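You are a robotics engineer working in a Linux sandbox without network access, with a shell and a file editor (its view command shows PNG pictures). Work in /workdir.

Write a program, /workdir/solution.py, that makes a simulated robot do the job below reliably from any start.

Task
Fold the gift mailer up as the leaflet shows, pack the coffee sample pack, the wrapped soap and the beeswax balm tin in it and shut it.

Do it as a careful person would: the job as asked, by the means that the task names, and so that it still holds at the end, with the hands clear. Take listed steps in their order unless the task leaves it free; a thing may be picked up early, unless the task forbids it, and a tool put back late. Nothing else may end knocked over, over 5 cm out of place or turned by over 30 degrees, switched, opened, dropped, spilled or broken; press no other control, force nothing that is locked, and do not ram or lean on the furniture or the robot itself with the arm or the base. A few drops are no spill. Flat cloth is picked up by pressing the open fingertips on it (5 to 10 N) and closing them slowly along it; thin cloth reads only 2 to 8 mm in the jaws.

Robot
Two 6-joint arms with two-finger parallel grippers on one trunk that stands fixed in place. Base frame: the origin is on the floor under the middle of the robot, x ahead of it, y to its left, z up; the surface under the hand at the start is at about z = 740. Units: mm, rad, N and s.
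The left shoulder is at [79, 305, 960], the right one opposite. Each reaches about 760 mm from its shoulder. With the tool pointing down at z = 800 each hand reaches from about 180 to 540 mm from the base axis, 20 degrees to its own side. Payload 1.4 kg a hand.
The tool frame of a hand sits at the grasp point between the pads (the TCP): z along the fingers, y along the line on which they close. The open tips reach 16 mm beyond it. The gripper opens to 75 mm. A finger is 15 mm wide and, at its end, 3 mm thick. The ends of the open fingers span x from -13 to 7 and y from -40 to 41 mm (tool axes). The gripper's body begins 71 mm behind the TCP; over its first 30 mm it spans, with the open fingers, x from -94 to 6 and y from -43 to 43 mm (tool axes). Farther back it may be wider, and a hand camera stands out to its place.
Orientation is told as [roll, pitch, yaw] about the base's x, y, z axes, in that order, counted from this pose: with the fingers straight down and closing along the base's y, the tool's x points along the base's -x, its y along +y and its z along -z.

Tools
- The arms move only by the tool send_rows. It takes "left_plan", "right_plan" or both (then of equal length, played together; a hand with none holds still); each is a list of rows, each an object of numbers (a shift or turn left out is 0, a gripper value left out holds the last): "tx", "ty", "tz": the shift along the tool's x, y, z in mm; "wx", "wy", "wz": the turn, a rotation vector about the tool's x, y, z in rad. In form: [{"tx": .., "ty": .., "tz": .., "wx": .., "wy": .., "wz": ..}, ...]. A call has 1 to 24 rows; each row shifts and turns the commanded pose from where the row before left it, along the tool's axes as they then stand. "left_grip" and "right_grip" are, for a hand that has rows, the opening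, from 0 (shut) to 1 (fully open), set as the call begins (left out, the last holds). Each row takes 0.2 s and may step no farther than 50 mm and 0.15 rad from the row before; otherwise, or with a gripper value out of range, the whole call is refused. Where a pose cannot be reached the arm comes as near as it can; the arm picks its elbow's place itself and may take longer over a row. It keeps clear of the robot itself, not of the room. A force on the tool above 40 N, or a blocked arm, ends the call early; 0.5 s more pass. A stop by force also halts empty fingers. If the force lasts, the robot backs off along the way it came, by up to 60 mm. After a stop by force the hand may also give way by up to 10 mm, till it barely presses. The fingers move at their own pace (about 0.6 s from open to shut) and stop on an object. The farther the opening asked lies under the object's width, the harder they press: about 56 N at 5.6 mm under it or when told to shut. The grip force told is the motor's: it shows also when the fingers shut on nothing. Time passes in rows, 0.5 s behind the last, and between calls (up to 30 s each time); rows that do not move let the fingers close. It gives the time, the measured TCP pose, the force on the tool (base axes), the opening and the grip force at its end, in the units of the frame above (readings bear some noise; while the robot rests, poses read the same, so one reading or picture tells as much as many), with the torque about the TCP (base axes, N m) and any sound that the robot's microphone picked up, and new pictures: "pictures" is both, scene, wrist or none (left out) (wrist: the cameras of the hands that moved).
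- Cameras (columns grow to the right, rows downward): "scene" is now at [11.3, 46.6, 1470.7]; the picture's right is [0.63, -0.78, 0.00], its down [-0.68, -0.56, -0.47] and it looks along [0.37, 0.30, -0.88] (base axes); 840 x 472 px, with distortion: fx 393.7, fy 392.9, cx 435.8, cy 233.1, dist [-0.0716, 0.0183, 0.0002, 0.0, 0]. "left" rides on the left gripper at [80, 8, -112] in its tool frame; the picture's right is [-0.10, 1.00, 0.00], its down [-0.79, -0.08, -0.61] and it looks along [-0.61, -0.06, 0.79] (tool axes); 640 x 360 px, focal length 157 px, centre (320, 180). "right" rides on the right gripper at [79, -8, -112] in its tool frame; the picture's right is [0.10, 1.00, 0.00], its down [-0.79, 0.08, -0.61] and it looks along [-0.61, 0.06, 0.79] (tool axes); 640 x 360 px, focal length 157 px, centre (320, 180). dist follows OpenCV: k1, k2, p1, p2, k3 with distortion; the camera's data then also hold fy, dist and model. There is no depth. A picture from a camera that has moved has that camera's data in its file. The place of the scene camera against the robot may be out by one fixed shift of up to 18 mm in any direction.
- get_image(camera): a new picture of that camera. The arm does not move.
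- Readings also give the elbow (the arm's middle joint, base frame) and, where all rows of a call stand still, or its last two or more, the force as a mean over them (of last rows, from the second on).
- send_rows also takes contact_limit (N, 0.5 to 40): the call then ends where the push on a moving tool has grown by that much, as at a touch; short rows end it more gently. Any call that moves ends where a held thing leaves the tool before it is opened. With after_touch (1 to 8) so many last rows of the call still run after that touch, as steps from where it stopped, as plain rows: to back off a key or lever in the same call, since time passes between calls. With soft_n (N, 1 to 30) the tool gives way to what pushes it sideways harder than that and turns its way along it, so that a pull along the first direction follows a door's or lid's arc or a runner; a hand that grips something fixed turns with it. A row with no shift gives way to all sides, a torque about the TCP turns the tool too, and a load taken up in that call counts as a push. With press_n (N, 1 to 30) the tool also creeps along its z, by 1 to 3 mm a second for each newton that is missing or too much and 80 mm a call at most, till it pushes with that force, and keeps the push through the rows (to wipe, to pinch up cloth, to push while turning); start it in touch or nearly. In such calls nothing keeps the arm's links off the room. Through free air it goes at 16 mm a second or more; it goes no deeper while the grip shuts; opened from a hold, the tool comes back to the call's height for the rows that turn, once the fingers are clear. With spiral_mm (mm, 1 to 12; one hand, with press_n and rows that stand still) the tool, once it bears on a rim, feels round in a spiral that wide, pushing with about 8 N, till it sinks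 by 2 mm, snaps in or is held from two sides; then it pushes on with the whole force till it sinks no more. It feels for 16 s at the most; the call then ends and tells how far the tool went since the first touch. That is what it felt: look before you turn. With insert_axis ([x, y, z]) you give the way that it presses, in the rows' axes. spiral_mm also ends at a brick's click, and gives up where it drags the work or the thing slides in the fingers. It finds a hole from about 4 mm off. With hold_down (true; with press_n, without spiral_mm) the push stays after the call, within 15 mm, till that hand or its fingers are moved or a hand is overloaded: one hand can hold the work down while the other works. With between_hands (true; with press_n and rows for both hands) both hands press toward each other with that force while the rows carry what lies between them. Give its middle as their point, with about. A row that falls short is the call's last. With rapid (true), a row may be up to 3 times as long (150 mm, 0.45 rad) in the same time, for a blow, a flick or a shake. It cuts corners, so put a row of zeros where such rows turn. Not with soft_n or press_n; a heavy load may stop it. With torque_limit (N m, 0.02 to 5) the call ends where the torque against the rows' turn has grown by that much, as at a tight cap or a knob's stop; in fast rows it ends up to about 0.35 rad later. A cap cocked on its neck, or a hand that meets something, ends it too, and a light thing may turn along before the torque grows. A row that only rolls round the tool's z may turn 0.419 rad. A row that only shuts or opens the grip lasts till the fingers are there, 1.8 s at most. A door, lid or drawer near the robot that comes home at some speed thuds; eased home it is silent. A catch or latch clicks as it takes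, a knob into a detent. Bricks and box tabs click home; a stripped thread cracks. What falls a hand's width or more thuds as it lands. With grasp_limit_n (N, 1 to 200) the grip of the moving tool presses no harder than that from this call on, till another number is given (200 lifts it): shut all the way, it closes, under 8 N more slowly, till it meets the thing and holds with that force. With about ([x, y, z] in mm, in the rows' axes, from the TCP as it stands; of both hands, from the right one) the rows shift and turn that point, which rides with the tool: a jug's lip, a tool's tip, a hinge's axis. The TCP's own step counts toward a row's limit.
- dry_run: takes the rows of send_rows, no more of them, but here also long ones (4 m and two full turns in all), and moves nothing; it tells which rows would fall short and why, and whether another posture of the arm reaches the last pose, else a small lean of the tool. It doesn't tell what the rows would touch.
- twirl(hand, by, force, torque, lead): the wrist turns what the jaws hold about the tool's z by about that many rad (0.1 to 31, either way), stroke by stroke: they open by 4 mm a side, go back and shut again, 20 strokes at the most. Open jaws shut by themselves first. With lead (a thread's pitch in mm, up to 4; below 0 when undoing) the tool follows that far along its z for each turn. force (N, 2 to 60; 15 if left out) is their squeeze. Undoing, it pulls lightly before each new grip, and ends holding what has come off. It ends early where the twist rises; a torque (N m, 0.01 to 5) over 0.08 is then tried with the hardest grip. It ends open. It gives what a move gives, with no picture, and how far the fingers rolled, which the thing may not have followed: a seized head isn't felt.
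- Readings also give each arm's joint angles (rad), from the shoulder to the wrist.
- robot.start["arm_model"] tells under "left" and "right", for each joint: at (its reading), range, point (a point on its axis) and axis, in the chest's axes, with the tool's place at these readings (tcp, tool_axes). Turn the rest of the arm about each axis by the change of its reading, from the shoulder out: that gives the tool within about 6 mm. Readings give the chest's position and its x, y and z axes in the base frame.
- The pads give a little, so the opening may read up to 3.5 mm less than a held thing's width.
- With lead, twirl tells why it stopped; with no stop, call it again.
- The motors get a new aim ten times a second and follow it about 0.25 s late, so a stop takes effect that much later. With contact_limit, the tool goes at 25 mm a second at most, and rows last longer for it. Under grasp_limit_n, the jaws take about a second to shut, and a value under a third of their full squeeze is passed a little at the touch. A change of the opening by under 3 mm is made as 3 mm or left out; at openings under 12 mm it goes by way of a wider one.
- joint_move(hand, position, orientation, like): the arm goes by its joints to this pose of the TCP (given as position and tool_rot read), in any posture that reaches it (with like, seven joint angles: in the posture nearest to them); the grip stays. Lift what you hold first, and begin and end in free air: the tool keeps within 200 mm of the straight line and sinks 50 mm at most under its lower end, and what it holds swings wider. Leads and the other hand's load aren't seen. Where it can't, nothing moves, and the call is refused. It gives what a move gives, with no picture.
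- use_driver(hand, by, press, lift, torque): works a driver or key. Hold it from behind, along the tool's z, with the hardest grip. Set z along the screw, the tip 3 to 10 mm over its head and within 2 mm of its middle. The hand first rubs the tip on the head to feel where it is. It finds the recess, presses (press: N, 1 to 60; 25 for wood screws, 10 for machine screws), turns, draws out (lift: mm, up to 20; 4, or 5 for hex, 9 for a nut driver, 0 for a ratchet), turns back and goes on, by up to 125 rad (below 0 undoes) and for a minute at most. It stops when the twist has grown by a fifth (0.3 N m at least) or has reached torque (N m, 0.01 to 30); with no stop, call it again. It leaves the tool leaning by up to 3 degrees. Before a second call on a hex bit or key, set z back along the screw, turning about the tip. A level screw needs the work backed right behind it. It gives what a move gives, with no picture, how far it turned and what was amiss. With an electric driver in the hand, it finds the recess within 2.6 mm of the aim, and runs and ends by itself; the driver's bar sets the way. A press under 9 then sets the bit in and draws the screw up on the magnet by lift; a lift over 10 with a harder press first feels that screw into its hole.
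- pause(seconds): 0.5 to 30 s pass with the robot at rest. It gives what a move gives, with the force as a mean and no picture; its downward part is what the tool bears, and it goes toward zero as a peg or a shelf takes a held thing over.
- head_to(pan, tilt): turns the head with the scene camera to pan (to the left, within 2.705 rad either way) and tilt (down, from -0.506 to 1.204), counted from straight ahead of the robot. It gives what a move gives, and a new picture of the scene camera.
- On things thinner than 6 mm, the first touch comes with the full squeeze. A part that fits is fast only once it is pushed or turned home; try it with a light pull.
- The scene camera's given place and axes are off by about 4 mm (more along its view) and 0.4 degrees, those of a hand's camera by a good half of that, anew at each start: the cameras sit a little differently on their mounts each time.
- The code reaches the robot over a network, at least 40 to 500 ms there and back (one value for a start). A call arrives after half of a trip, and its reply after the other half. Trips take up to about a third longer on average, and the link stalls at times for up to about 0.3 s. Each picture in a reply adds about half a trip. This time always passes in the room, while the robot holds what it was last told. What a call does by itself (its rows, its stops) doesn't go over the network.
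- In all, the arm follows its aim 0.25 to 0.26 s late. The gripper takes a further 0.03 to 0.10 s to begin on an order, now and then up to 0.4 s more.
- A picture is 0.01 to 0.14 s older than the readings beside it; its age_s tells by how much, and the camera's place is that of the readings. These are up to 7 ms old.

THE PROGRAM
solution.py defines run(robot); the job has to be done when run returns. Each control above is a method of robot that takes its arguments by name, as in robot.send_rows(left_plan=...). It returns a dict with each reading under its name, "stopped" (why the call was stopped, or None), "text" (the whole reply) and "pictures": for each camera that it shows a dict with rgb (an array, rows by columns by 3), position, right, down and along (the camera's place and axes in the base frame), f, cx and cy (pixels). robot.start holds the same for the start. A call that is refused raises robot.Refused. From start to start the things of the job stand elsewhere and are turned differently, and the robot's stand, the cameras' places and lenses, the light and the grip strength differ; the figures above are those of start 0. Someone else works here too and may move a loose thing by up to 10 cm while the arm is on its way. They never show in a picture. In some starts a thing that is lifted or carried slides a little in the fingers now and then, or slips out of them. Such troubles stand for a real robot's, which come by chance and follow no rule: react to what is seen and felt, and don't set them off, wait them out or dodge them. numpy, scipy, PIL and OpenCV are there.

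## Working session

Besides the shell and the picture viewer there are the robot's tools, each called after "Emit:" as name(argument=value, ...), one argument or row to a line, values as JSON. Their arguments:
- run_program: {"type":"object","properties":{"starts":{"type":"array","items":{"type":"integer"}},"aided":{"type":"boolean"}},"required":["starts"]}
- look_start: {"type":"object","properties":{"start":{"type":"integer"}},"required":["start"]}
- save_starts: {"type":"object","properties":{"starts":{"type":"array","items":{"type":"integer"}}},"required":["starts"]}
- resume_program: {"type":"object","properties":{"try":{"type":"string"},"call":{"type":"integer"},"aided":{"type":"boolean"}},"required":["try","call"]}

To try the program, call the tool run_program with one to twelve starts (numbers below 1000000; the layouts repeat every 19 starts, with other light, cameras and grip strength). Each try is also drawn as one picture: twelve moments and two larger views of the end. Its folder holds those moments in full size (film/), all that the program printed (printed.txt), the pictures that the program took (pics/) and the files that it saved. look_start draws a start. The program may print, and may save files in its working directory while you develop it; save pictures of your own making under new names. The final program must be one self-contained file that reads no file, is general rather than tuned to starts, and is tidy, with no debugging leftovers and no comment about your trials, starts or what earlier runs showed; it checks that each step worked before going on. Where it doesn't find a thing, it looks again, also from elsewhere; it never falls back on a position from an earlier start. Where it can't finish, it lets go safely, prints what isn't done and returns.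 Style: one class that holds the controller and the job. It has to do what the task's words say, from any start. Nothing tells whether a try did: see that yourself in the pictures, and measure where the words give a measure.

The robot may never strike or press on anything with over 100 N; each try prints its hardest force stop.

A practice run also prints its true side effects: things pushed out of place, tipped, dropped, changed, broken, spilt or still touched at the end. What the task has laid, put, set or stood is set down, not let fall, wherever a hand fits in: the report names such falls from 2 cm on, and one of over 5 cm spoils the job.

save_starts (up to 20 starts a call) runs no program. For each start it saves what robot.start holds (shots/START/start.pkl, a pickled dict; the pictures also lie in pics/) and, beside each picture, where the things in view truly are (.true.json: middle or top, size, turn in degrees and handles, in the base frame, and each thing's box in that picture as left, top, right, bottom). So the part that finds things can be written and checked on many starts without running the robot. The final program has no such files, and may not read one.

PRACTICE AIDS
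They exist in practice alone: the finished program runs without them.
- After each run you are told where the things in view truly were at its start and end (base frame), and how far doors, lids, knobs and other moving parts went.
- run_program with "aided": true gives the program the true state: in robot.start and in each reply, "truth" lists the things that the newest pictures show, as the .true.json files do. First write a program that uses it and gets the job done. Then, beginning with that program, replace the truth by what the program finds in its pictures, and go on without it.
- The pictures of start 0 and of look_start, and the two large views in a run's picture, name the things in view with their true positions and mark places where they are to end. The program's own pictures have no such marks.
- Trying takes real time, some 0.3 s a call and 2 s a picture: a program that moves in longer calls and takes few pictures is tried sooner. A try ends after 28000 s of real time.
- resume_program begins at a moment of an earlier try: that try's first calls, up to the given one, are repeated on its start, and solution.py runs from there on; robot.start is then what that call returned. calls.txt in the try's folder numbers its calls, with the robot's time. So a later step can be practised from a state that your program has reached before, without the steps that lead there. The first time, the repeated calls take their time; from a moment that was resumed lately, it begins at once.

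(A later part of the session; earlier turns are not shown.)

```bash
cd /workdir && cat src/a_head.py src/b_kin.py
```

```text
"""Folds the gift mailer, packs the three goods and shuts the lid. Units: mm, N, s and, unless told, degrees."""
import cv2
import numpy as np
from scipy.spatial.transform import Rotation

HANDS = ('left', 'right')
JOINTS = [0, 1, 3, 4, 5, 6]                          # the readings' third joint is a dummy
STIFFNESS = np.array([80., 80, 80, 10, 10, 10])      # N m per rad
PLATFORM = (155, 880)                                # x and z of the front edge of the robot's own platform
TABLE = 740.
CARD = 2.7
TIP = 16.
MAP = (550, 100, 4.)                                 # middle of the map of the table, and size of its cells
X, Y, UP = np.eye(3)

# The blank, in its own frame: x to the right, y towards the lid, z up from the table.
# name: (parent, point on the crease, crease axis, outline)
EAR = [(85.3, 100), (105, 98.5), (130.3, 83.2), (130.3, 55.8), (126, 51.8), (85.3, 51.8)]
WING = [(77.5, 105), (88, 107), (97, 112.5), (106, 122.5), (114, 133.5), (122, 146), (122, 174.8), (77.5, 190.7)]
PANELS = {
    'base': (None, (0, 0), (1, 0), [(-88.2, -49), (88.2, -49), (88.2, 49), (-88.2, 49)]),
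    'front wall': ('base', (0, -49), (-1, 0), [(85.3, -49), (85.3, -101.7), (10.3, -101.7), (7.2, -94.5), (0, -91.5),
                                               (-7.2, -94.5), (-10.3, -101.7), (-85.3, -101.7), (-85.3, -49)]),
    'back wall': ('base', (0, 49), (1, 0), [(85.3, 49), (85.3, 101.9), (-85.3, 101.9), (-85.3, 49)]),
    'lid': ('back wall', (0, 101.9), (1, 0), [(78, 101.9), (78, 196.8), (-78, 196.8), (-78, 101.9)]),
    'tuck flap': ('lid', (0, 196.8), (1, 0), [(73, 196.8), (73, 227), (70, 235), (63, 241), (54, 243.7), (-54, 243.7),
                                              (-63, 241), (-70, 235), (-73, 227), (-73, 196.8)]),
    **{f'{side} {name}': (parent.format(side), (s * x, 0), (0, -s), [(s * u, v) for u, v in outline])
       for side, s in (('left', -1), ('right', 1)) for name, parent, x, outline in (
           ('front ear', 'front wall', 85, [(u, -v) for u, v in EAR]),
           ('back ear', 'back wall', 85, EAR),
           ('lid wing', 'lid', 77.5, WING),
           ('outer wall', 'base', 88.2, [(88.2, -49.8), (141.4, -49.8), (141.4, 49.8), (88.2, 49.8)]),
           ('wall top', '{} outer wall', 141.4, [(141.4, -45.8), (148.1, -45.5), (148.1, 45.5), (141.4, 45.8)]),
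           ('inner wall', '{} wall top', 148.1, [(148.1, -45.5), (200, -43.2), (200, 43.2), (148.1, 45.5)]))}}
CREASES = list(PANELS)[1:]

# Colours are told as tones: brightness, red over blue and green over blue, on a log scale.
KRAFT = np.array([0, .65, .55])
THICK = 17.                                          # height of each of the goods
BOARD = (260, 110, 8)
# name: (length and width, weights and bias that take its tones to 1 and others to 0, place in the mailer)
GOODS = {'coffee sample pack': ((70, 45), (-.9, 2.5, -3.75, .1), (-44, 6)),
         'wrapped soap': ((54, 36), (0, -2.5, 5, -2.4), (49, 8)),
         'beeswax balm tin': ((40, 40), (0, -3.5, -3.5, 4), (4, -2))}

# Poses (x, y, yaw) of the mailer at which the arms reach all that a stage needs: the best one, the least and the most.
STATIONS = {'walls': ((375, 180, 8), (335, 170, 0), (385, 230, 16)),
            'sides': ((400, 212, -84), (370, 200, -90), (415, 245, -80)),
            'packing': ((400, 110, -78), (380, 100, -84), (410, 190, -74))}

# What is estimated from the pictures, with the spread that it has at first.
UNKNOWNS = {
    'box': [10, 10, 4],                              # x, y and yaw of the mailer's base
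    'table': [2],                                    # how far the table's top lies above TABLE
    'left': [1.8] * 6, 'right': [1.8] * 6,           # true joint angles less their readings
    'scene camera': [9, 9, 9, .4, .4, .4],           # shift and turn of each camera, in its own axes
    'left camera': [1.3, 1.3, 2, .2, .2, .2], 'right camera': [1.3, 1.3, 2, .2, .2, .2],
    **{name: [.3] for name in CREASES}}
ENDS = np.cumsum([len(spreads) for spreads in UNKNOWNS.values()])
SLOT = {name: slice(end - len(UNKNOWNS[name]), end) for name, end in zip(UNKNOWNS, ENDS)}

# Spheres (link, x, y, z, radius) round the arm in its neutral posture, from the TCP.
NEUTRAL = np.array([0, 0, np.pi / 2, np.pi / 2, np.pi / 2, 0])
SPHERES = np.array([
    [5, -91, 0, 123, 8], [5, -42, -1, 122, 4], [5, 44, 0, 156, 34], [5, 12, 47, 2, 6], [5, 21, 47, 27, 3],
    [5, -1, 59, 59, 7], [5, 59, 67, 59, 3], [5, 88, 57, 57, 9], [5, -1, 30, 94, 2], [5, 93, 15, 96, 5],
    [5, 10, -36, -18, 7], [5, -9, -33, 9, 5], [5, 9, -65, 61, 4], [5, 37, -47, 50, 5], [5, 86, -59, 60, 9],
    [5, 6, -40, 88, 2], [5, 89, -23, 74, 8], [4, 85, -1, 164, 30], [3, 115, -1, 161, 32], [3, 113, -1, 183, 33],
    [3, 53, -1, 224, 48], [2, 57, 23, 247, 26], [2, 41, -1, 236, 45], [2, -14, -6, 225, 28], [2, -64, 4, 234, 29],
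    [2, -153, -3, 240, 26]], float)
# Corners, in tool axes, of the +y finger when it is shut and of the gripper's body.
FINGER = np.array([(x, y, z) for z, back, thick in ((16, -5, 3), (-34, -49, 18), (-50, -94, 24), (-71, -94, 28))
                   for x in (7, back) for y in (0, thick)], float)
BODY = np.array([(x, y, z) for x in (7, -94) for y in (-50, 50) for z in (-71, -150)], float)
BRACKET = np.array([(x, y, z) for x in (7, 105) for y in (-28, 28) for z in (-85, -140)], float)


def vec(*v):
    return np.array(v, float)


def unit(v):
    return v / np.maximum(np.linalg.norm(v, axis=-1, keepdims=True), 1e-9)


def capped(v, most):
    return v * min(1, most / max(np.linalg.norm(v), 1e-9))


def sin(degrees):
    return np.sin(np.radians(degrees))


def cos(degrees):
    return np.cos(np.radians(degrees))


def rotation(axis, angle):
    """Rotation matrix about a unit axis, by an angle in rad."""
    k = np.array([[0, -axis[2], axis[1]], [axis[2], 0, -axis[0]], [-axis[1], axis[0], 0]])
    return np.eye(3) + np.sin(angle) * k + (1 - np.cos(angle)) * k @ k


def turned(axis, degrees):
    return rotation(axis, np.radians(degrees))


def rotvec(matrix):
    return Rotation.from_matrix(matrix).as_rotvec()


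def attitude(camera, lean_x=0., lean_y=0.):
    """Axes of a tool that points down, its camera towards that bearing, its top leaning so along x and y."""
    lean = Rotation.from_rotvec(np.radians([-lean_y, lean_x, 0])).as_matrix()
    return lean @ turned(UP, camera) @ np.diag([1., -1, -1])


def facing(side, outward, forward):
    """Axes of a tool whose camera is at the mailer's front and whose top leans so to that side and to the front."""
    return attitude(270, side * outward, -forward)


def hands(side):
    """The hand that works on that side of the mailer (1: right, -1: left), and the other one."""
    return HANDS[::-side]


def arc(x, end, angle, radius):
    """A point of the front (end -1) or back wall (end 1), so far from its crease, when it is raised to this angle."""
    return vec(x, end * (49 + radius * cos(angle)), CARD / 2 + radius * sin(angle))


def panel_frames(angles):
    """Rotation and shift that take each panel from the flat blank to where these crease angles put it."""
    frames = {'base': (np.eye(3), np.zeros(3))}
    for name in CREASES:
        parent, point, axis, _ = PANELS[name]
        turn, shift = frames[parent]
        pivot = vec(*point, CARD / 2)
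        fold = turned(vec(*axis, 0), angles.get(name, 0.))
        frames[name] = turn @ fold, shift + turn @ (pivot - fold @ pivot)
    return frames


def project(camera, points):
    """Pixels and depths of points in the base frame."""
    local = (points - camera['place']) @ camera['axes'].T
    flat = local[..., :2] / np.maximum(local[..., 2:], 1)
    square = np.minimum((flat ** 2).sum(-1, keepdims=True), 3)
    k1, k2 = camera['dist'][:2]
    return flat * (1 + k1 * square + k2 * square ** 2) * camera['focal'] + camera['centre'], local[..., 2]


def onto(camera, points, height):
    """Where the camera's rays through the points meet the level plane at that height."""
    rays = points - camera['place']
    return camera['place'] + rays * (height - camera['place'][2]) / np.minimum(rays[..., 2:], -1)


def peak(scores):
    """The highest of a square array's values, and its place counted from the middle."""
    index = np.unravel_index(scores.argmax(), scores.shape)
    return scores[index], np.array(index) - len(scores) // 2


def rectangle(length, width):
    """Its corners, as complex numbers."""
    return np.array([complex(x * length, y * width) / 2 for x in (-1, 1) for y in (-1, 1)])


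def paint(image, points, value):
    """Fills the hull of points whose real part is the row and whose imaginary part is the column."""
    cv2.fillConvexPoly(image, cv2.convexHull(np.int32(np.c_[points.imag, points.real] * 16)), value, shift=4)


def sampled(image, pixels):
    """The image's values at a two-dimensional array of pixels."""
    return cv2.remap(image, pixels.astype(np.float32), None, cv2.INTER_LINEAR, borderMode=cv2.BORDER_REPLICATE)


PARKED = {'left': (vec(230, 540, 1010), attitude(225, -12, -12)),
          'right': (vec(230, -520, 1010), attitude(135, -12, 12))}


class Setback(Exception):
    """Something went wrong; the step may be tried again."""


class MailerJob:
    """Drives the arms and does the job. Poses are those of a fingertip, in the frame of the mailer's base."""

    def __init__(self, robot):
        self.robot = robot
        self.reading = robot.start
        self.chain = {hand: self.read_chain(robot.start['arm_model'][hand]) for hand in HANDS}
        for hand in HANDS:
            self.chain[hand]['neutral'] = self.forward(hand, NEUTRAL)
        self.mount = {hand: self.read_mount(hand) for hand in HANDS}
        self.aim = {hand: self.joints(hand) for hand in HANDS}  # commanded joint angles
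        self.state = np.zeros(ENDS[-1])
        self.covariance = np.diag(np.concatenate(list(UNKNOWNS.values())) ** 2)
        self.random = np.random.default_rng(0)
        self.trace_blank()
        self.cast = {}                                          # what each camera adds to the tones
        self.goods = {}                                         # middle of each one's top, and bearing of its length
        self.board = self.free = None
        self.clicks = 0

    # ---- What is known

    def __getitem__(self, name):
        values = self.state[SLOT[name]]
        return values[0] if len(values) == 1 else values.copy()

    def expect(self, name, value, spread):
        """Forgets what was known of an unknown and takes it to lie near this value."""
        self.state[SLOT[name]] = value
        self.covariance[SLOT[name]] = self.covariance[:, SLOT[name]] = 0
        self.doubt(name, spread)

    def doubt(self, name, spread):
        index = np.arange(len(self.state))[SLOT[name]]
        self.covariance[index, index] += np.square(spread)

    def frames(self):
        return panel_frames({name: self[name] for name in CREASES})

    def heading(self):
        return turned(UP, self['box'][2])

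    def to_world(self, point):
        return vec(*self['box'][:2], TABLE + self['table']) + np.asarray(point, float) @ self.heading().T

    def to_box(self, point):
        return (np.asarray(point, float) - self.to_world((0, 0, 0))) @ self.heading()

    # ---- Kinematics

    def read_chain(self, model):
        chest = vec(0, 0, self.reading['chest position'][2])
        axes = np.array(model['axis'], float)[JOINTS]
        u, _, v = np.linalg.svd(np.array(model['tool_axes']).T)
        return dict(at=np.array(model['at'])[JOINTS], limits=np.array(model['range'])[JOINTS],
                    points=np.array(model['point'])[JOINTS] + chest, tcp=np.array(model['tcp']) + chest,
                    axes=unit(axes), tool=u @ v)

    def read_mount(self, hand):
        """Place and axes of a hand's camera in its tool frame."""
        tcp, tool = self.forward(hand, self.joints(hand))[:2]
        picture = self.reading['pictures'][hand]
        return (picture['position'] - tcp) @ tool, np.array([picture[k] for k in ('right', 'down', 'along')]) @ tool

    def forward(self, hand, q):
        """TCP, tool axes, and a point on and the direction of every joint axis."""
        chain = self.chain[hand]
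        turn, shift, points, axes = np.eye(3), np.zeros(3), [], []
        for point, axis, change in zip(chain['points'], chain['axes'], q - chain['at']):
            points.append(turn @ point + shift)
            axes.append(turn @ axis)
            step = rotation(axis, change)
            turn, shift = turn @ step, shift + turn @ (point - step @ point)
        return turn @ chain['tcp'] + shift, turn @ chain['tool'], np.array(points), np.array(axes)

    def inverse(self, hand, tcp, tool):
        """Joint angles for a pose, elbow up, and how many degrees are left to the nearest limit (below 0: too far)."""
        origin, _, points, axes = self.chain[hand]['neutral']
        middle = vec(points[5, 0], points[0, 1], points[4, 2])          # where the last two axes meet
        wrist = tcp - tool @ ((origin - middle) * (-1, 1, -1)) - points[0]
        bearing = np.arctan2(wrist[1], wrist[0])
        back = rotation(UP, -bearing)
        wrist, tool = back @ wrist + points[0], back @ tool
        pitch, swing = np.arctan2(-tool[0, 2], -tool[2, 2]), np.arcsin(np.clip(tool[1, 2], -1, 1))
        spin = rotation(X, -swing) @ rotation(Y, -pitch) @ tool
        upper, fore, span, last = (complex(v[2], v[0]) for v in (
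            points[2] - points[1], points[3] - points[2], wrist - points[1], middle - points[3]))
        span -= last * np.exp(1j * pitch)
        cosine = (abs(span) ** 2 - abs(upper) ** 2 - abs(fore) ** 2) / (2 * abs(upper) * abs(fore))
        elbow = np.arccos(np.clip(cosine, -1, 1)) - np.angle(fore / upper)
        shoulder = np.angle(span / (upper + fore * np.exp(1j * elbow)))
        q = NEUTRAL + vec(bearing * axes[0, 2], shoulder, elbow, pitch - shoulder - elbow, swing * axes[4, 0],
                          np.arctan2(-spin[0, 1], spin[1, 1]) * axes[5, 2])
        limits = self.chain[hand]['limits']
        return q, min(np.degrees(np.minimum(q - limits[:, 0], limits[:, 1] - q).min()), 200 * (.98 - cosine))

    def joints(self, hand):
        """The joint angles as they read, from the finer reading of the tool's pose."""
        tool = Rotation.from_euler('xyz', self.reading[hand + '_tool_rot']).as_matrix() @ np.diag([-1., 1, -1])
        return self.inverse(hand, np.array(self.reading[hand + '_position']), tool)[0]

    def posture(self, hand):
        """The joint angles as they truly are."""
        return self.joints(hand) + np.radians(self[hand])

    def spheres(self, hand, q):
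        origin, _, points, axes = self.chain[hand]['neutral']
        turn, shift, centres = np.eye(3), np.zeros(3), np.zeros((len(SPHERES), 3))
        for link, (point, axis, change) in enumerate(zip(points, axes, q - NEUTRAL)):
            step = rotation(axis, change)
            turn, shift = turn @ step, shift + turn @ (point - step @ point)
            mine = SPHERES[:, 0] == link
            centres[mine] = (origin + SPHERES[mine, 1:4]) @ turn.T + shift
        return centres

    def arm_gap(self, left, right):
        distance = np.linalg.norm(self.spheres('left', left)[:, None] - self.spheres('right', right), axis=2)
        return (distance - SPHERES[:, 4] - SPHERES[:, 4][:, None]).min()

    def platform_gap(self, hand, q):
        centres = self.spheres(hand, q)
        return (np.linalg.norm(np.maximum(centres[:, [0, 2]] - PLATFORM, 0), axis=1) - SPHERES[:, 4]).min()
```

```bash
cd /workdir && cat src/c_sight.py src/d_find.py
```

```text
    # ---- Seeing the mailer

    def trace_blank(self):
        """Maps the panels of the flat blank and sets points along their outlines."""
        self.panel_map = np.full((1024, 1024), -1, np.int8)
        for index, (*_, outline) in enumerate(PANELS.values()):
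            cv2.fillPoly(self.panel_map, [np.int32(np.round(np.array(outline) * 2 + 512))], index)
        names, rim = list(PANELS), []
        for index, (name, (parent, _, _, outline)) in enumerate(PANELS.items()):
            corners = np.array(outline, float)
            for a, b in zip(corners, np.roll(corners, -1, 0)):
                normal = unit((b - a)[::-1] * (1, -1))
                normal *= -np.sign(cv2.pointPolygonTest(np.float32(corners), tuple((a + b) / 2 + normal), True))
                count = int(np.linalg.norm(b - a) / 5 + .3)
                for point in a + np.outer(np.arange(count) + .5, b - a) / max(count, 1):
                    beyond = self.panel_at(point + 1.2 * normal)
                    joined = beyond >= 0 and (names[beyond] == parent or PANELS[names[beyond]][0] == name)
                    rim.append((*point, *normal, index, beyond if joined else -1))
        self.rim = np.array(rim)
        self.carried = np.eye(len(names), dtype=bool)           # [panel, crease]: does the crease move the panel?
        for index, name in enumerate(names[1:], 1):
            self.carried[index] |= self.carried[names.index(PANELS[name][0])]

    def panel_at(self, points):
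        cells = np.clip(np.round(points * 2 + 512), 0, 1023).astype(int)
        return self.panel_map[cells[..., 1], cells[..., 0]]

    def shoot(self, name):
        """Takes a picture and prepares it for fitting."""
        return self.develop(name, self.robot.get_image(camera=name)['pictures'][name])

    def develop(self, name, picture):
        shot = dict(name=name, rgb=picture['rgb'], place=np.array(picture['position'], float),
                    axes=np.array([picture[k] for k in ('right', 'down', 'along')], float),
                    focal=vec(picture['f'], picture.get('fy', picture['f'])), centre=vec(picture['cx'], picture['cy']),
                    dist=picture.get('dist', (0, 0)))
        if name in HANDS:
            place, axes = self.mount[name]
            tool = shot['axes'].T @ axes
            shot['q'] = self.inverse(name, shot['place'] - tool @ place, tool)[0]
        logs = np.log(cv2.GaussianBlur(picture['rgb'].astype(np.float32), (0, 0), .7) + 10)
        shot['tones'] = logs @ np.float32([[.4, 1.3, 0], [.5, 0, 2], [.1, -1.3, -2]]) - self.cast.get(name, 0)
        shot['slopes'] = [cv2.Sobel(shot['tones'], -1, *order, scale=1 / 8) for order in ((1, 0), (0, 1))]
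        shot['hidden'] = self.arm_mask(self.corrected(shot))
        return shot

    def balance(self, shot):
        """Learns a camera's colour cast from the flat blank."""
        camera = self.corrected(shot)
        pixels = project(camera, self.to_world([[(x, y, CARD) for x in range(-60, 61, 10) for y in range(-80, 200, 10)]]))[0]
        shown = cv2.remap(1 - camera['hidden'], np.float32(pixels), None, cv2.INTER_NEAREST) > 0
        if shot['name'] not in self.cast and shown.sum() > 60 and self['back wall'] < 30:
            self.cast[shot['name']] = np.float32(np.median(sampled(shot['tones'], pixels)[shown], 0) - KRAFT)
            shot['tones'] -= self.cast[shot['name']]

    def corrected(self, shot):
        """The picture with its camera where that is thought to be."""
        name, place, axes = shot['name'], shot['place'], shot['axes']
        if name in HANDS:
            tcp, tool = self.forward(name, shot['q'] + np.radians(self[name]))[:2]
            place, axes = tcp + tool @ self.mount[name][0], self.mount[name][1] @ tool.T
        shift, turn = self[name + ' camera'].reshape(2, 3)
        return dict(shot, place=place + shift @ axes, axes=Rotation.from_rotvec(np.radians(turn)).as_matrix().T @ axes)

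    def arm_mask(self, camera):
        """Where the robot itself shows in a picture."""
        mask = np.zeros(camera['rgb'].shape[:2], np.uint8)
        parts = [np.array([(x, y, PLATFORM[1]) for x in (0, PLATFORM[0] + 8) for y in (-380, 380)])]
        for hand in HANDS:
            q = self.posture(hand)
            tcp, tool = self.forward(hand, q)[:2]
            finger = FINGER + Y * self.reading[hand + '_opening'] / 2
            own = [finger[:8], finger[4:], finger[:8] * (1, -1, 1), finger[4:] * (1, -1, 1), BODY]
            parts += [tcp + part @ tool.T for part in own + [BRACKET] * (hand != camera['name'])]
            if hand != camera['name']:
                large = SPHERES[:, 4] > 20
                for pixel, depth, radius in zip(*project(camera, self.spheres(hand, q)[large]), SPHERES[large, 4]):
                    if depth > 60:
                        cv2.circle(mask, np.int32(pixel), int(1.3 * radius * camera['focal'][0] / depth), 1, -1)
        for part in parts[camera['name'] in HANDS:]:
            pixels, depth = project(camera, part)
            if (depth > 15).sum() > 2:
                cv2.fillConvexPoly(mask, cv2.convexHull(np.int32(pixels[depth > 15])), 1)
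        return cv2.dilate(mask, np.ones((7, 7), np.uint8))

    def first_hit(self, eye, points, frames, spared):
        """How far behind each point the ray from the eye first meets a panel other than the spared one."""
        rays = points - eye
        nearest = np.full(len(points), np.inf)
        for index, (turn, shift) in enumerate(frames.values()):
            origin, ray = (eye - shift) @ turn, rays @ turn
            for face in (0, CARD):
                reach = (face - origin[2]) / (ray[:, 2] + 1e-9)
                hit = (self.panel_at(origin[:2] + reach[:, None] * ray[:, :2]) == index) & (reach > 0)
                nearest = np.where(hit & (spared != index), np.minimum(nearest, reach), nearest)
        return (nearest - 1) * np.linalg.norm(rays, axis=1)

    def edges(self, camera):
        """The points of the card's edges that this camera should see."""
        frames = self.frames()
        eye = self.to_box(camera['place'])
        panel, joined = self.rim[:, 4:].T.astype(int)
        turns, shifts = (np.array(part) for part in zip(*frames.values()))
        middle = np.einsum('nij,nj->ni', turns[panel, :, :2], self.rim[:, :2]) + shifts[panel]
        outward = np.einsum('nij,nj->ni', turns[panel, :, :2], self.rim[:, 2:4])
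        face = turns[panel, :, 2]
        middle += face * CARD / 2
        view = unit(eye - middle)
        side = np.sign((face * view).sum(1, keepdims=True))
        other = turns[joined, :, 2]
        bend = (face * other).sum(1)
        corner = (joined >= 0) & ((other * view).sum(1) * side[:, 0] > .1) & (bend > -.5)   # both faces show
        near = middle + side * np.where(corner[:, None], (face + other) / np.maximum(1 + bend, .5)[:, None], face) * CARD / 2
        far = middle - side * face * CARD / 2
        cut = (joined < 0) & ((outward * view).sum(1) > .1)                                  # the cut edge shows
        kept = ~corner | ((bend < .85) & (panel < joined))
        points, face_points = np.r_[near[kept], far[cut]], np.r_[near[kept], near[cut]]
        outward, face, view, panel = (np.r_[a[kept], a[cut]] for a in (outward, face, view, panel))
        inner = np.r_[(corner | cut)[kept], np.zeros(cut.sum(), bool)]
        along = np.cross(face, outward)
        across = unit(np.cross(along, view))
        across *= np.sign((across * outward).sum(1, keepdims=True))
        behind = self.first_hit(eye, points + 3 * across, frames, panel)
        seen = (self.first_hit(eye, points, frames, panel) > -2) & (inner | (behind > 4))
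        world, ahead, beside, on_face = (self.to_world(p) for p in (points, points + along, points + across, face_points - 4 * outward))
        pixels, depth = project(camera, world)
        tangent = project(camera, ahead)[0] - pixels
        normal = unit(tangent[:, ::-1] * (1, -1))
        normal *= np.sign(((project(camera, beside)[0] - pixels) * normal).sum(1, keepdims=True))
        height, width = camera['hidden'].shape
        cells = np.clip(np.round(pixels), 0, (width - 1, height - 1)).astype(int)
        seen &= (depth > 30) & (pixels > 4).all(1) & (pixels < (width - 5, height - 5)).all(1)
        seen &= camera['hidden'][cells[:, 1], cells[:, 0]] == 0
        weight = np.clip(np.linalg.norm(tangent, axis=1) * 5 / 4, 0, 1) * np.where(inner | np.isfinite(behind), .6, 1)
        inset = ((project(camera, on_face)[0] - pixels) * normal).sum(1)
        return dict(points=world[seen], along=(ahead - world)[seen], pixels=pixels[seen], normal=normal[seen], panel=panel[seen],
                    weight=weight[seen], inset=inset[seen], outer=(~inner & np.isinf(behind))[seen])

    def edge_slopes(self, camera, edges):
        """How many pixels each point moves across its edge for a unit change of each unknown."""
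        points, name = edges['points'], camera['name']
        pull = np.stack([((project(camera, points + step / 2)[0] - project(camera, points - step / 2)[0])
                          * edges['normal']).sum(1) for step in np.eye(3)], 1)
        twist = np.cross(points, pull)

        def about(axes, pivots):
            return np.radians(twist @ axes.T - pull @ np.cross(axes, pivots).T)

        slopes = np.zeros((len(points), len(self.state)))
        slopes[:, SLOT['box']] = np.c_[pull[:, :2], about(UP[None], self.to_world((0, 0, 0)))]
        slopes[:, SLOT['table']] = pull[:, 2:]
        slopes[:, SLOT[name + ' camera']] = -np.c_[pull @ camera['axes'].T, about(camera['axes'], camera['place'])]
        if name in HANDS:
            _, _, pivots, axes = self.forward(name, camera['q'] + np.radians(self[name]))
            slopes[:, SLOT[name]] = -about(axes, pivots)
        frames = self.frames()
        axes = np.array([frames[crease][0] @ vec(*PANELS[crease][2], 0) for crease in CREASES]) @ self.heading().T
        pivots = self.to_world([frames[c][0] @ vec(*PANELS[c][1], CARD / 2) + frames[c][1] for c in CREASES])
        slopes[:, -len(CREASES):] = about(axes, pivots) * self.carried[edges['panel'], 1:]
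        return slopes

    def cardness(self, tones):
        """Near 1 for the colours of kraft card, near 0 for others."""
        warm, yellow = tones[..., 1], tones[..., 2]
        share = yellow / np.maximum(warm, .1)
        return (np.clip((warm - .15) / .2, 0, 1) * np.clip((2.2 - warm) / .4, 0, 1)
                * np.clip((share - .5) / .15, 0, 1) * np.clip((1.35 - share) / .15, 0, 1))

    def evidence(self, camera, edges, offsets):
        """For each point and offset across its edge, how much the picture looks like the card's edge there (0 to 1)."""
        normal = edges['normal'][:, None]
        line = edges['pixels'][:, None] + offsets[:, None] * normal
        du, dv = (sampled(slope, line) for slope in camera['slopes'])
        across = np.linalg.norm(du * normal[..., :1] + dv * normal[..., 1:], axis=2)
        along = np.linalg.norm(du * normal[..., 1:] - dv * normal[..., :1], axis=2)
        strength = np.maximum(across - .7 * along - .008, 0)
        inside = sampled(camera['tones'], line + np.minimum(edges['inset'], -1.5)[:, None, None] * normal)
        crest = across / (cv2.dilate(across, np.ones((1, 9), np.uint8)) + 1e-6)
        return strength / (strength + .03) * crest ** 2 * self.cardness(inside)

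    def fit(self, shots):
        """Moves the estimate so that the card's edges lie on those in the pictures.
        Tells how much they speak for it, and the share of the edges that match."""
        prior = self.state.copy()
        spreads, basis = np.linalg.eigh(self.covariance)
        root = basis * np.sqrt(np.maximum(spreads, 0))
        change = np.zeros(len(prior))                           # in units of the spread
        for reach, blur in ((45, 3), (16, 1.5), (4, .7), (2.5, .5), (2, .5)):
            offsets = np.arange(-reach, reach + .1, .5)
            slopes, evidence, weight = [], [], []
            for camera in map(self.corrected, shots):
                edges = self.edges(camera)
                if len(edges['weight']) > 5:
                    slopes.append(self.edge_slopes(camera, edges) @ root)
                    evidence.append(self.evidence(camera, edges, offsets))
                    weight.append(edges['weight'])
            if not slopes:
                return 0, 0
            slopes, evidence, weight = (np.concatenate(part) for part in (slopes, evidence, weight))
            if reach > 5:
                change = change + self.likeliest(slopes, evidence, weight, change, blur)
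            else:
                change, information = self.nearest(slopes, evidence, weight, change, offsets, blur)
            self.state = prior + root @ change
        self.covariance = root @ np.linalg.inv(information) @ root.T
        matches = evidence.max(1)
        return weight @ (np.minimum(matches, .6) - .3) - change @ change / 8, np.average(matches > .3, weights=weight)

    def likeliest(self, slopes, evidence, weight, change, blur):
        """Searches widely, by drawing guesses and narrowing in on the best of them."""
        kernel = np.exp(-(np.arange(-12, 13) / 2 / blur) ** 2 / 2)
        padded = np.pad(evidence, ((0, 0), (13, 13)))
        table = np.max([k * padded[:, i:i + evidence.shape[1] + 2] for i, k in enumerate(kernel)], 0)
        _, sizes, basis = np.linalg.svd(slopes / np.sqrt(len(slopes)), full_matrices=False)
        basis = basis[sizes > .3 * blur]
        if not len(basis):
            return 0
        moves, start = np.float32(2 * basis @ slopes.T), basis @ change
        rows = np.arange(len(table)) * table.shape[1]
        guesses = 1.3 * self.random.normal(size=(3000, len(basis))) - start
        guesses[0] = 0
        for _ in range(7):
            cells = np.clip(np.float32(guesses) @ moves + table.shape[1] / 2, 0, table.shape[1] - 1).astype(int)
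            score = .5 * table.ravel()[cells + rows] @ weight - ((guesses + start) ** 2).sum(1) / 2
            best = guesses[np.argsort(-score)[:40]]
            picks = best[self.random.integers(40, size=(3, 700))]
            guesses = np.r_[best, picks[0] + .5 * (picks[1] - picks[2])]
        return best[0] @ basis

    def nearest(self, slopes, evidence, weight, change, offsets, blur):
        """Least squares on the edge that lies nearest to each point."""
        peak = (evidence * np.exp(-(offsets / offsets[-1]) ** 2)).argmax(1)
        window = evidence ** 2 * (np.abs(offsets - offsets[peak, None]) < 1.1)
        target = window @ offsets / (window.sum(1) + 1e-9)
        weight = weight * evidence[np.arange(len(peak)), peak] * .25
        step = np.zeros(len(change))
        for _ in range(4):
            trust = weight / (1 + ((target - slopes @ step) / (2 * blur)) ** 2)
            information = slopes.T @ (slopes * trust[:, None]) + np.eye(len(change))
            step = np.linalg.solve(information, slopes.T @ (trust * target) - change)
        return change + step, information


    # ---- Finding things

    def chart(self, camera, centre, reach, step):
        """A picture's tones on a level square round the centre, rows along x, and where the picture shows them."""
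        ticks = np.arange(-reach, reach + 1) * step
        pixels, depth = project(camera, centre + ticks[:, None, None] * X + ticks[:, None] * Y)
        shown = cv2.remap(1 - camera['hidden'], np.float32(pixels), None, cv2.INTER_NEAREST) * (depth > 30)
        return sampled(camera['tones'], pixels), shown

    def search_mailer(self, shot, yaws, radius):
        """Slides the mailer's outline over the scene picture at these yaws and fits it at the best places."""
        step, half = 3., 88
        state, covariance = self.state.copy(), self.covariance.copy()
        camera, centre = self.corrected(shot), self.to_world((0, 0, CARD))
        tones, shown = self.chart(camera, centre, half + int(radius / step), step)
        slope = ((cv2.Sobel(tones, -1, 0, 1) + 1j * cv2.Sobel(tones, -1, 1, 0)) ** 2).sum(2) / 64
        size = np.sqrt(np.abs(slope))
        slope *= cv2.erode(shown, np.ones((3, 3))) / (size + 1e-6) / (size + .04)
        feature = cv2.GaussianBlur(np.float32(np.dstack([slope.real, slope.imag])), (0, 0), 1.3)
        guesses = []
        for yaw in yaws:
            self.state[SLOT['box']] = *centre[:2], yaw
            edges = self.edges(dict(camera, hidden=0 * camera['hidden']))
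            low = edges['points'][:, 2] < TABLE + 70
            here, ahead = ((onto(camera, points[low], centre[2]) - centre)[:, :2]
                           for points in (edges['points'], edges['points'] + edges['along']))
            cells = np.clip(np.round(here / step).astype(int) + half, 0, 2 * half)
            normal = (unit(ahead - here) @ (1j, -1)) ** 2 * edges['weight'][low]
            template = np.zeros((2 * half + 1, 2 * half + 1, 2), np.float32)
            np.add.at(template, tuple(cells.T), np.c_[normal.real, normal.imag])
            score, place = peak(cv2.matchTemplate(feature, template, cv2.TM_CCORR))
            guesses.append((score, *(centre[:2] + step * place), yaw))
        guesses, fits = np.array(sorted(guesses, reverse=True))[:, 1:], []
        while len(guesses) and len(fits) < 3:
            self.state, self.covariance = state.copy(), covariance.copy()
            self.expect('box', guesses[0], (6, 6, 3))
            fits.append((*self.fit([shot]), self.state, self.covariance))
            guesses = guesses[np.linalg.norm(guesses - guesses[0], axis=1) > 15]
        _, share, self.state, self.covariance = max(fits, key=lambda fit: fit[0])
        return share

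    def look(self, *cameras, shift=1.5):
        """Brings the estimate up to date; shift is how far the mailer may have been moved since the last look."""
        shots = [self.shoot(name) for name in cameras]
        for name in HANDS:
            self.doubt(name, .15)
        if self.explain(shots, (shift, 20)) < .6:
            raise Setback('the mailer does not show where it should be')
        for shot in shots:
            self.balance(shot)
        return shots

    def explain(self, shots, shifts):
        """Fits the pictures, with ever more doubt about the mailer's place. Tells the share of edges that match."""
        state, covariance = self.state, self.covariance
        for shift in shifts:
            self.state, self.covariance = state.copy(), covariance.copy()
            self.doubt('box', (shift, shift, shift / 2))
            share = self.fit(shots)[1]
            if share >= .6:
                return share
        self.state, self.covariance = state, covariance
        return share

    def reconsider(self, shots, creases):
        """Tries other angles for the creases, together and one by one, and keeps those that match the pictures best."""
        best = self.state.copy(), self.covariance.copy()
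        record = self.fit(shots)[0] + 1
        fitted = self.state, self.covariance
        for group in [creases] + [[crease] for crease in creases if len(creases) > 1]:
            state, covariance = best
            for angle in (4, 22, 40, 58, 76, 94):
                self.state, self.covariance = state.copy(), covariance.copy()
                for crease in group:
                    self.expect(crease, angle, 8)
                prior = self.state.copy(), self.covariance.copy()
                support = self.fit(shots)[0]
                if support > record:
                    record, best, fitted = support, prior, (self.state, self.covariance)
        self.state, self.covariance = fitted

    def survey(self, creases=()):
        """Parks the hands and finds out from the scene camera where the mailer is and how these creases stand."""
        self.park()
        shot = self.shoot('scene')
        self.doubt('box', (12, 12, 6))
        if creases:
            self.reconsider([shot], creases)
        if self.explain([shot], (1, 20)) < .6:
            if self.search_mailer(shot, self['box'][2] + np.arange(-180, 180, 4), 200) < .6:
                raise Setback('the mailer is not to be seen')
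            if creases:
                self.reconsider([shot], creases)
        return shot

    def spot(self, name, shot, centre, radius, step):
        """Looks for one of the goods round the centre of its top. Tells how well, where and how turned it shows."""
        size, weights, _ = GOODS[name]
        is_round = size[0] == size[1]
        camera, half = self.corrected(shot), int(72 / step)
        seen, shown = self.chart(camera, centre, half + int(radius / step), step)
        likeness = np.float32(np.clip(seen @ weights[:3] + weights[3], 0, 1) * shown)
        likeness = cv2.morphologyEx(likeness, cv2.MORPH_CLOSE, np.ones((int(5 / step) * 2 + 1,) * 2))
        foot = (onto(camera, centre - THICK * UP, centre[2]) - centre) @ (1, 1j, 0)
        outline = size[0] / 2 * np.exp(2j * np.pi * np.arange(32) / 32) if is_round else rectangle(*size)
        results = []
        for bearing in [0] if is_round else range(0, 180, 3):
            top = outline * np.exp(1j * np.radians(bearing))
            mask = np.zeros((2 * half + 1, 2 * half + 1), np.float32)
            paint(mask, .96 * np.r_[top, top + foot] / step + half * (1 + 1j), 1)
            mask = cv2.GaussianBlur(mask, (0, 0), 2 / step)
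            template = mask - cv2.GaussianBlur(mask, (0, 0), 11 / step)
            score, place = peak(cv2.matchTemplate(likeness, template, cv2.TM_CCORR))
            results.append((score / (template * mask).sum(), *place, bearing))
        score, x, y, bearing = max(results)
        return score, centre + step * vec(x, y, 0), bearing

    def map_table(self, shot):
        """Finds the goods, their board and the leaflet, and maps how far each place of the table is from these."""
        centre, radius = vec(430, -30, TABLE + BOARD[2] + THICK), 330
        for name in sorted(GOODS, key=lambda name: -GOODS[name][1][2]):
            score, place, bearing = self.spot(name, shot, centre, radius, 2.)
            if score < .6:
                raise Setback(f'the {name} is not to be seen')
            if not self.goods:
                centre, radius = place, 190
            self.goods[name] = place, bearing
        row = np.array([place @ (1, 1j, 0) for place, _ in self.goods.values()])
        first, last = row[list(np.unravel_index(np.abs(row - row[:, None]).argmax(), (3, 3)))]
        self.board = (first + last) / 2, (last - first) / abs(last - first)
        tones, shown = self.chart(self.corrected(shot), vec(*MAP[:2], TABLE), 150, MAP[2])
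        grey = (tones[..., 1:] < .3).all(2) & (shown > 0)
        grey[:130] = False                                      # the robot's own arms are white, too
        white = np.uint8(grey & (tones[..., 0] > np.percentile(np.r_[tones[grey, 0], .4], 85) - .2))
        taken = np.zeros(white.shape, np.uint8)
        for outline in cv2.findContours(cv2.morphologyEx(white, cv2.MORPH_OPEN, np.ones((2, 2))), 0, 2)[0]:
            if cv2.contourArea(outline) > 1500:
                cv2.fillConvexPoly(taken, cv2.convexHull(outline), 1)
        paint(taken, self.cells(self.board[0] + self.board[1] * rectangle(BOARD[0] + 8, BOARD[1])), 1)
        inside, outside = (cv2.distanceTransform(part, cv2.DIST_L2, 5) for part in (taken, 1 - taken))
        self.free = MAP[2] * (outside - inside)

    def cells(self, places):
        return (places - complex(*MAP[:2])) / MAP[2] + 150 * (1 + 1j)
```

```bash
cd /workdir && cat src/e_motion.py src/f_place.py
```

```text
    # ---- Moving

    def tip(self, hand, pad=0.):
        """Where the fingertip truly is; pad is its distance from the middle, along the tool's y."""
        tcp, tool = self.forward(hand, self.posture(hand))[:2]
        return self.to_box(tcp + tool @ vec(0, pad, TIP))

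    def tool(self, hand):
        return self.heading().T @ self.forward(hand, self.posture(hand))[1]

    def levers(self, hand, q, point):
        """How a point on the tool moves for each joint's turn, in the mailer's axes."""
        _, _, pivots, axes = self.forward(hand, q)
        return np.cross(axes, self.to_world(point) - pivots) @ self.heading(), axes

    def spring(self, hand, point):
        """The soft arm's stiffness at a point on the tool, as a matrix."""
        levers = self.levers(hand, self.posture(hand), point)[0]
        return np.linalg.inv(levers.T @ (levers / STIFFNESS[:, None]) / 1000)

    def command(self, hand, point, tool, force=(0, 0, 0), pad=0.):
        """The joint command under which the soft arm has its fingertip at the point while it pushes with the force,
        and the room that this leaves to the arm's limits and to the platform."""
        tool = self.heading() @ tool
        q, room = self.inverse(hand, self.to_world(point) - tool @ vec(0, pad, TIP), tool)
        levers, axes = self.levers(hand, q, point)
        give = levers @ vec(*force) / 1000 / STIFFNESS
        excess = max(np.linalg.norm(give @ levers) / 120, np.linalg.norm(give @ axes) / .34)
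        q = q - np.radians(self[hand]) + give / max(excess, 1)      # a larger lag would count as a blocked arm
        limits = self.chain[hand]['limits']
        to_limits = np.degrees(np.minimum(q - limits[:, 0], limits[:, 1] - q).min())
        return q, min(room, to_limits, (self.platform_gap(hand, q) - 10) / 2)

    def solve(self, hand, *way, pad=0.):
        q, room = self.command(hand, *way, pad=pad)
        if room < 0:
            raise Setback(f'the {hand} hand cannot reach {np.round(self.to_world(way[0]))}')
        return q

    def play(self, paths, step=40., grips=None, **options):
        """Takes the hands together through lists of joint commands; grips are openings in mm."""
        length = max(map(len, paths.values()))
        goals = [{hand: path[min(index, len(path) - 1)] for hand, path in paths.items()} for index in range(length)]
        options.update({hand + '_grip': float(opening) / 75 for hand, opening in (grips or {}).items()})
        stops = 0
        while goals:
            plans, ends = self.rows(goals, step)
            self.send(**{hand + '_plan': plan[:24] for hand, plan in plans.items()}, **options)
            if self.reading['stopped'] or 'out of reach' in self.reading['text']:
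                stops += 1 if 'held thing' in str(self.reading['stopped']) else 3
                self.aim.update({hand: self.joints(hand) for hand in paths})
                if stops > 5:
                    raise Setback('an arm was stopped')
                goals = goals[np.argmin([sum(np.abs(q - self.aim[h]).sum() for h, q in g.items()) for g in goals]):]
            else:
                reached, self.aim = ends[:24][-1][0], {**self.aim, **ends[:24][-1][1]}
                goals = goals[reached:]

    def rows(self, goals, step):
        """Rows for each hand and, for each row, how many goals are reached by then and the commands at its end."""
        plans, ends, last = {hand: [] for hand in goals[0]}, [], self.aim
        for index, goal in enumerate(goals):
            count = max(self.rows_needed(hand, last[hand], q, step) for hand, q in goal.items())
            lines = {hand: np.linspace(last[hand], q, count + 1) for hand, q in goal.items()}
            for hand, line in lines.items():
                poses = [self.forward(hand, q)[:2] for q in line]
                for (here, tool), (there, next_tool) in zip(poses, poses[1:]):
                    values = np.r_[tool.T @ (there - here), rotvec(tool.T @ next_tool)]
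                    plans[hand].append(dict(zip(('tx', 'ty', 'tz', 'wx', 'wy', 'wz'), map(float, values))))
            ends += [(index + k // count, {hand: line[k] for hand, line in lines.items()}) for k in range(1, count + 1)]
            last = goal
        return plans, ends

    def rows_needed(self, hand, start, goal, step):
        poses = [self.forward(hand, q)[:2] for q in np.linspace(start, goal, 7)]
        need = max(max(np.linalg.norm(b[0] - a[0]) / step, np.linalg.norm(rotvec(a[1].T @ b[1])) / .14)
                   for a, b in zip(poses, poses[1:]))
        return max(1, int(np.ceil(6 * need)))

    def move(self, hand, *ways, pad=0., grip=None, **options):
        """One hand goes through ways of (point, tool axes[, force])."""
        self.play({hand: [self.solve(hand, *way, pad=pad) for way in ways]},
                  grips=None if grip is None else {hand: grip}, **options)

    def steer(self, hand, point, tool, force=(0, 0, 0), pad=0., within=1.5, most=3., tries=3, **options):
        """Goes to a pose, then makes up for what the soft arm falls short by, with so many newtons at most."""
        extra = np.zeros(3)
        for _ in range(tries):
            self.move(hand, (point, tool, force + extra), pad=pad, **options)
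            error = point - self.tip(hand, pad)
            if np.linalg.norm(error) < within:
                break
            extra = capped(extra + self.spring(hand, point) @ error, most)
        return error

    def grip(self, hand, opening, limit=200):
        """Opens or shuts the fingers while the arm rests. Tells the opening reached."""
        self.send(**{hand + '_plan': [{}] * 3, hand + '_grip': opening / 75}, grasp_limit_n=limit)
        return self.reading[hand + '_opening']

    def send(self, **call):
        self.note(self.robot.send_rows(**call))

    def wait(self, seconds):
        self.note(self.robot.pause(seconds=seconds))

    def note(self, reply):
        self.reading = reply
        self.clicks += reply['text'].count('click')
        if reply['stopped']:
            self.aim = {hand: self.joints(hand) for hand in HANDS}

    def park(self, *hands):
        """Takes the hands out of the scene camera's view of the work."""
        self.play({hand: [self.inverse(hand, *PARKED[hand])[0]] for hand in hands or HANDS})

    # ---- Bringing the mailer to where it can be worked on

    def footprint(self):
        """Points of the mailer's edges as seen from above, as complex numbers in its own frame."""
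        frames, rim = list(self.frames().values()), self.rim[::3]
        return np.array([frames[int(panel)][0][:, :2] @ (x, y) + frames[int(panel)][1]
                         for x, y, _, _, panel, _ in rim]) @ (1, 1j, 0)

    def clearance(self, poses, points):
        """How far these points of the mailer stay from the other things on the table, for each of its poses."""
        places = poses[..., :1] + 1j * poses[..., 1:2] + points * np.exp(1j * np.radians(poses[..., 2:]))
        cells = self.cells(places)
        return self.free[tuple(np.clip(np.round(part), 0, 300).astype(int) for part in (cells.real, cells.imag))].min(-1)

    def station(self, stage, worksites):
        """The pose for a stage that is nearest to its best one while the mailer and the worksites round it are free."""
        best, least, most = np.array(STATIONS[stage], float)
        poses = np.stack(np.meshgrid(*np.linspace(least, most, 11).T), -1).reshape(-1, 3)
        room = self.clearance(poses, np.r_[self.footprint(), worksites])
        return poses[np.argmax(np.minimum(room, 25) - .1 * np.linalg.norm((poses - best) * (1, 1, 3), axis=1))]

    def route(self, goal):
        """Poses by way of which the mailer gets to the goal, with a detour where it would brush something."""
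        start, points = self['box'], self.footprint()
        turn = (goal[2] - start[2] + 180) % 360 - 180
        middle = complex(points.real.max() + points.real.min(), points.imag.max() + points.imag.min()) / 2
        first, last = (complex(x, y) + middle * np.exp(1j * np.radians(yaw)) for x, y, yaw in (start, goal))
        shares = np.linspace(0, 1, 41)
        ticks = np.arange(-150, 151, 15)
        detours = (ticks[:, None] + 1j * ticks).reshape(-1, 1)
        options = []
        for delay in (0, .15):
            yaws = start[2] + turn * np.clip((shares - delay) / (1 - 2 * delay), 0, 1)
            places = first + (last - first) * shares + detours * np.minimum(np.minimum(shares, 1 - shares) / .15, 1)
            places -= middle * np.exp(1j * np.radians(yaws))
            options.append(np.stack(np.broadcast_arrays(places.real, places.imag, yaws), -1))
        options = np.concatenate(options)
        cramped = (np.maximum(22 - self.clearance(options, points), 0) ** 2).mean(1)
        astray = (np.maximum(330 - options[..., 0], 0) + np.maximum(options[..., 1] - 290, 0)).mean(1)
        length = np.linalg.norm(np.diff(options[..., :2], axis=1), axis=2).sum(1)
        return options[np.argmin(cramped + .2 * astray + .03 * length)]

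    def bring(self, stage, worksites=()):
        goal = self.station(stage, np.array(worksites))
        for _ in range(8):
            error = self['box'] - goal
            if np.hypot(*error[:2]) < 14 and abs((error[2] + 180) % 360 - 180) < 5:
                return
            if self['front wall'] > 60:
                self.carry(self.route(goal))
            else:
                self.drag(self.route(goal))
            self.survey()
        raise Setback('the mailer does not get to where it is worked on')

    def along(self, poses, make):
        """What make() gives with the mailer at each of these poses."""
        here, results = self['box'], []
        try:
            for pose in poses:
                self.state[SLOT['box']] = pose
                results.append(make())
        finally:
            self.state[SLOT['box']] = here
        return results

    def polar(self, hand, point):
        """Distance and bearing, in the mailer's axes, of a point from an arm's foot."""
        offset = point - self.to_box(self.chain[hand]['points'][0])
        return np.hypot(*offset[:2]), np.degrees(np.arctan2(offset[1], offset[0]))

    def reaching(self, hand, point, aside):
        """Axes of a tool that leans back as far as its reach demands, its camera aside or towards the arm's foot."""
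        distance, bearing = self.polar(hand, point)
        lean = np.clip((distance - 420) / 5, 5, 45 if aside else 30)
        camera = 180 if not aside else 90 if hand == 'left' else -90
        return attitude(bearing + camera, -lean * cos(bearing), -lean * sin(bearing))

    def drag_points(self, poses):
        """Two flat spots of the blank, far apart, which the hands reach at all these poses. None where there are none."""
        flat = [index for index, (turn, _) in enumerate(self.frames().values()) if turn[2, 2] > .997]
        grid = np.array([(x, y) for x in range(-180, 181, 30) for y in range(-75, 230, 30)], float)
        around = grid[:, None] + [(-13, -13), (-13, 13), (13, -13), (13, 13), (0, 0)]
        options = {hand: [] for hand in HANDS}
        for point in np.c_[grid, np.full(len(grid), CARD)][np.isin(self.panel_at(around), flat).all(1)]:
            places = np.array(self.along(poses, lambda: self.to_world(point)))
            for hand, side in zip(HANDS, (1, -1)):
                if places[:, 0].min() < 275 or side * (places[:, 1].mean() - poses[:, 1].mean()) < -40:
                    continue
                reach = max(self.along(poses, lambda: self.polar(hand, point)[0]))
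                commands, rooms = zip(*self.along(poses, lambda: self.command(
                    hand, point, self.reaching(hand, point, reach > 570), (0, 0, -6))))
                if min(rooms) > 4:
                    worth = side * places[:, 1].mean() - .5 * max(reach - 520, 0) - .3 * abs(places[:, 0].mean() - 380)
                    options[hand].append((worth, point, reach > 570, commands))
        pairs = [(left, right) for left in options['left'] for right in options['right']
                 if 130 < np.linalg.norm(left[1] - right[1]) < 290]
        for pair in sorted(pairs, key=lambda pair: -pair[0][0] - pair[1][0]):
            if min(map(self.arm_gap, pair[0][3], pair[1][3])) > 30:
                return {hand: option[1:3] for hand, option in zip(HANDS, pair)}

    def drag(self, route):
        """Slides the flat blank along the first part of a route, with a fingertip of each hand pressed on it."""
        for most in (65, 40, 20):
            run = np.cumsum(np.linalg.norm(np.diff(route, axis=0) * (.25, .25, 1), axis=1))
            poses = route[:2 + np.searchsorted(run, run[-1] / np.ceil(run[-1] / most) - .01)]
            spots = self.drag_points(poses[np.linspace(0, len(poses) - 1, 4).astype(int)])
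            if spots:
                break
        else:
            raise Setback('the hands do not both reach the blank')

        def way(hand, height=0., force=(0, 0, 0)):
            point, aside = spots[hand]
            return point + height * UP, self.reaching(hand, point, aside), force

        self.play({hand: [self.solve(hand, *way(hand, height)) for height in (170, 90)] for hand in HANDS},
                  grips={hand: 0 for hand in HANDS})
        self.look(*HANDS, 'scene')
        poses = poses + np.linspace(self['box'] - poses[0], (0, 0, 0), len(poses))
        self.play({hand: [self.solve(hand, *way(hand, 5))] for hand in HANDS}, step=25)
        self.play({hand: [self.solve(hand, *way(hand, 0, -6 * UP))] for hand in HANDS}, step=8)
        poses = poses[np.linspace(0, len(poses) - 1, 10).round().astype(int)]
        paths = {}
        for hand in HANDS:
            headings = unit(np.gradient(self.along(poses, lambda: self.to_world(spots[hand][0])), axis=0))
            friction = iter(3.6 * headings)
            paths[hand] = self.along(poses, lambda: self.solve(hand, *way(hand, 0, next(friction) @ self.heading() - 6 * UP)))
        self.play(paths, step=15)
        self.state[SLOT['box']] = poses[-1]
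        self.play({hand: [self.solve(hand, *way(hand, height)) for height in (4, 70)] for hand in HANDS}, step=20)

    def carry(self, route):
        """Takes the mailer by its front wall and slides it along a route."""
        def way(height=0.):
            angle = self['front wall']
            return arc(-35, -1, angle, 24) + height * UP, attitude(180, 0, angle - 90)

        self.move('left', way(190), way(90), grip=40)
        self.look('left')
        self.move('left', way(45))
        self.steer('left', *way(), within=3)
        self.grip('left', 0, 25)
        self.wait(.8)
        if not 1 < self.reading['left_opening'] < 6:
            raise Setback('the front wall is not in the fingers')
        poses = route[::3].tolist() + [route[-1]]
        self.play({'left': self.along(poses, lambda: self.solve('left', *way(3)))}, step=25)
        self.state[SLOT['box']] = route[-1]
        self.move('left', way())
        self.grip('left', 40)
        self.move('left', way(60), way(190))
```

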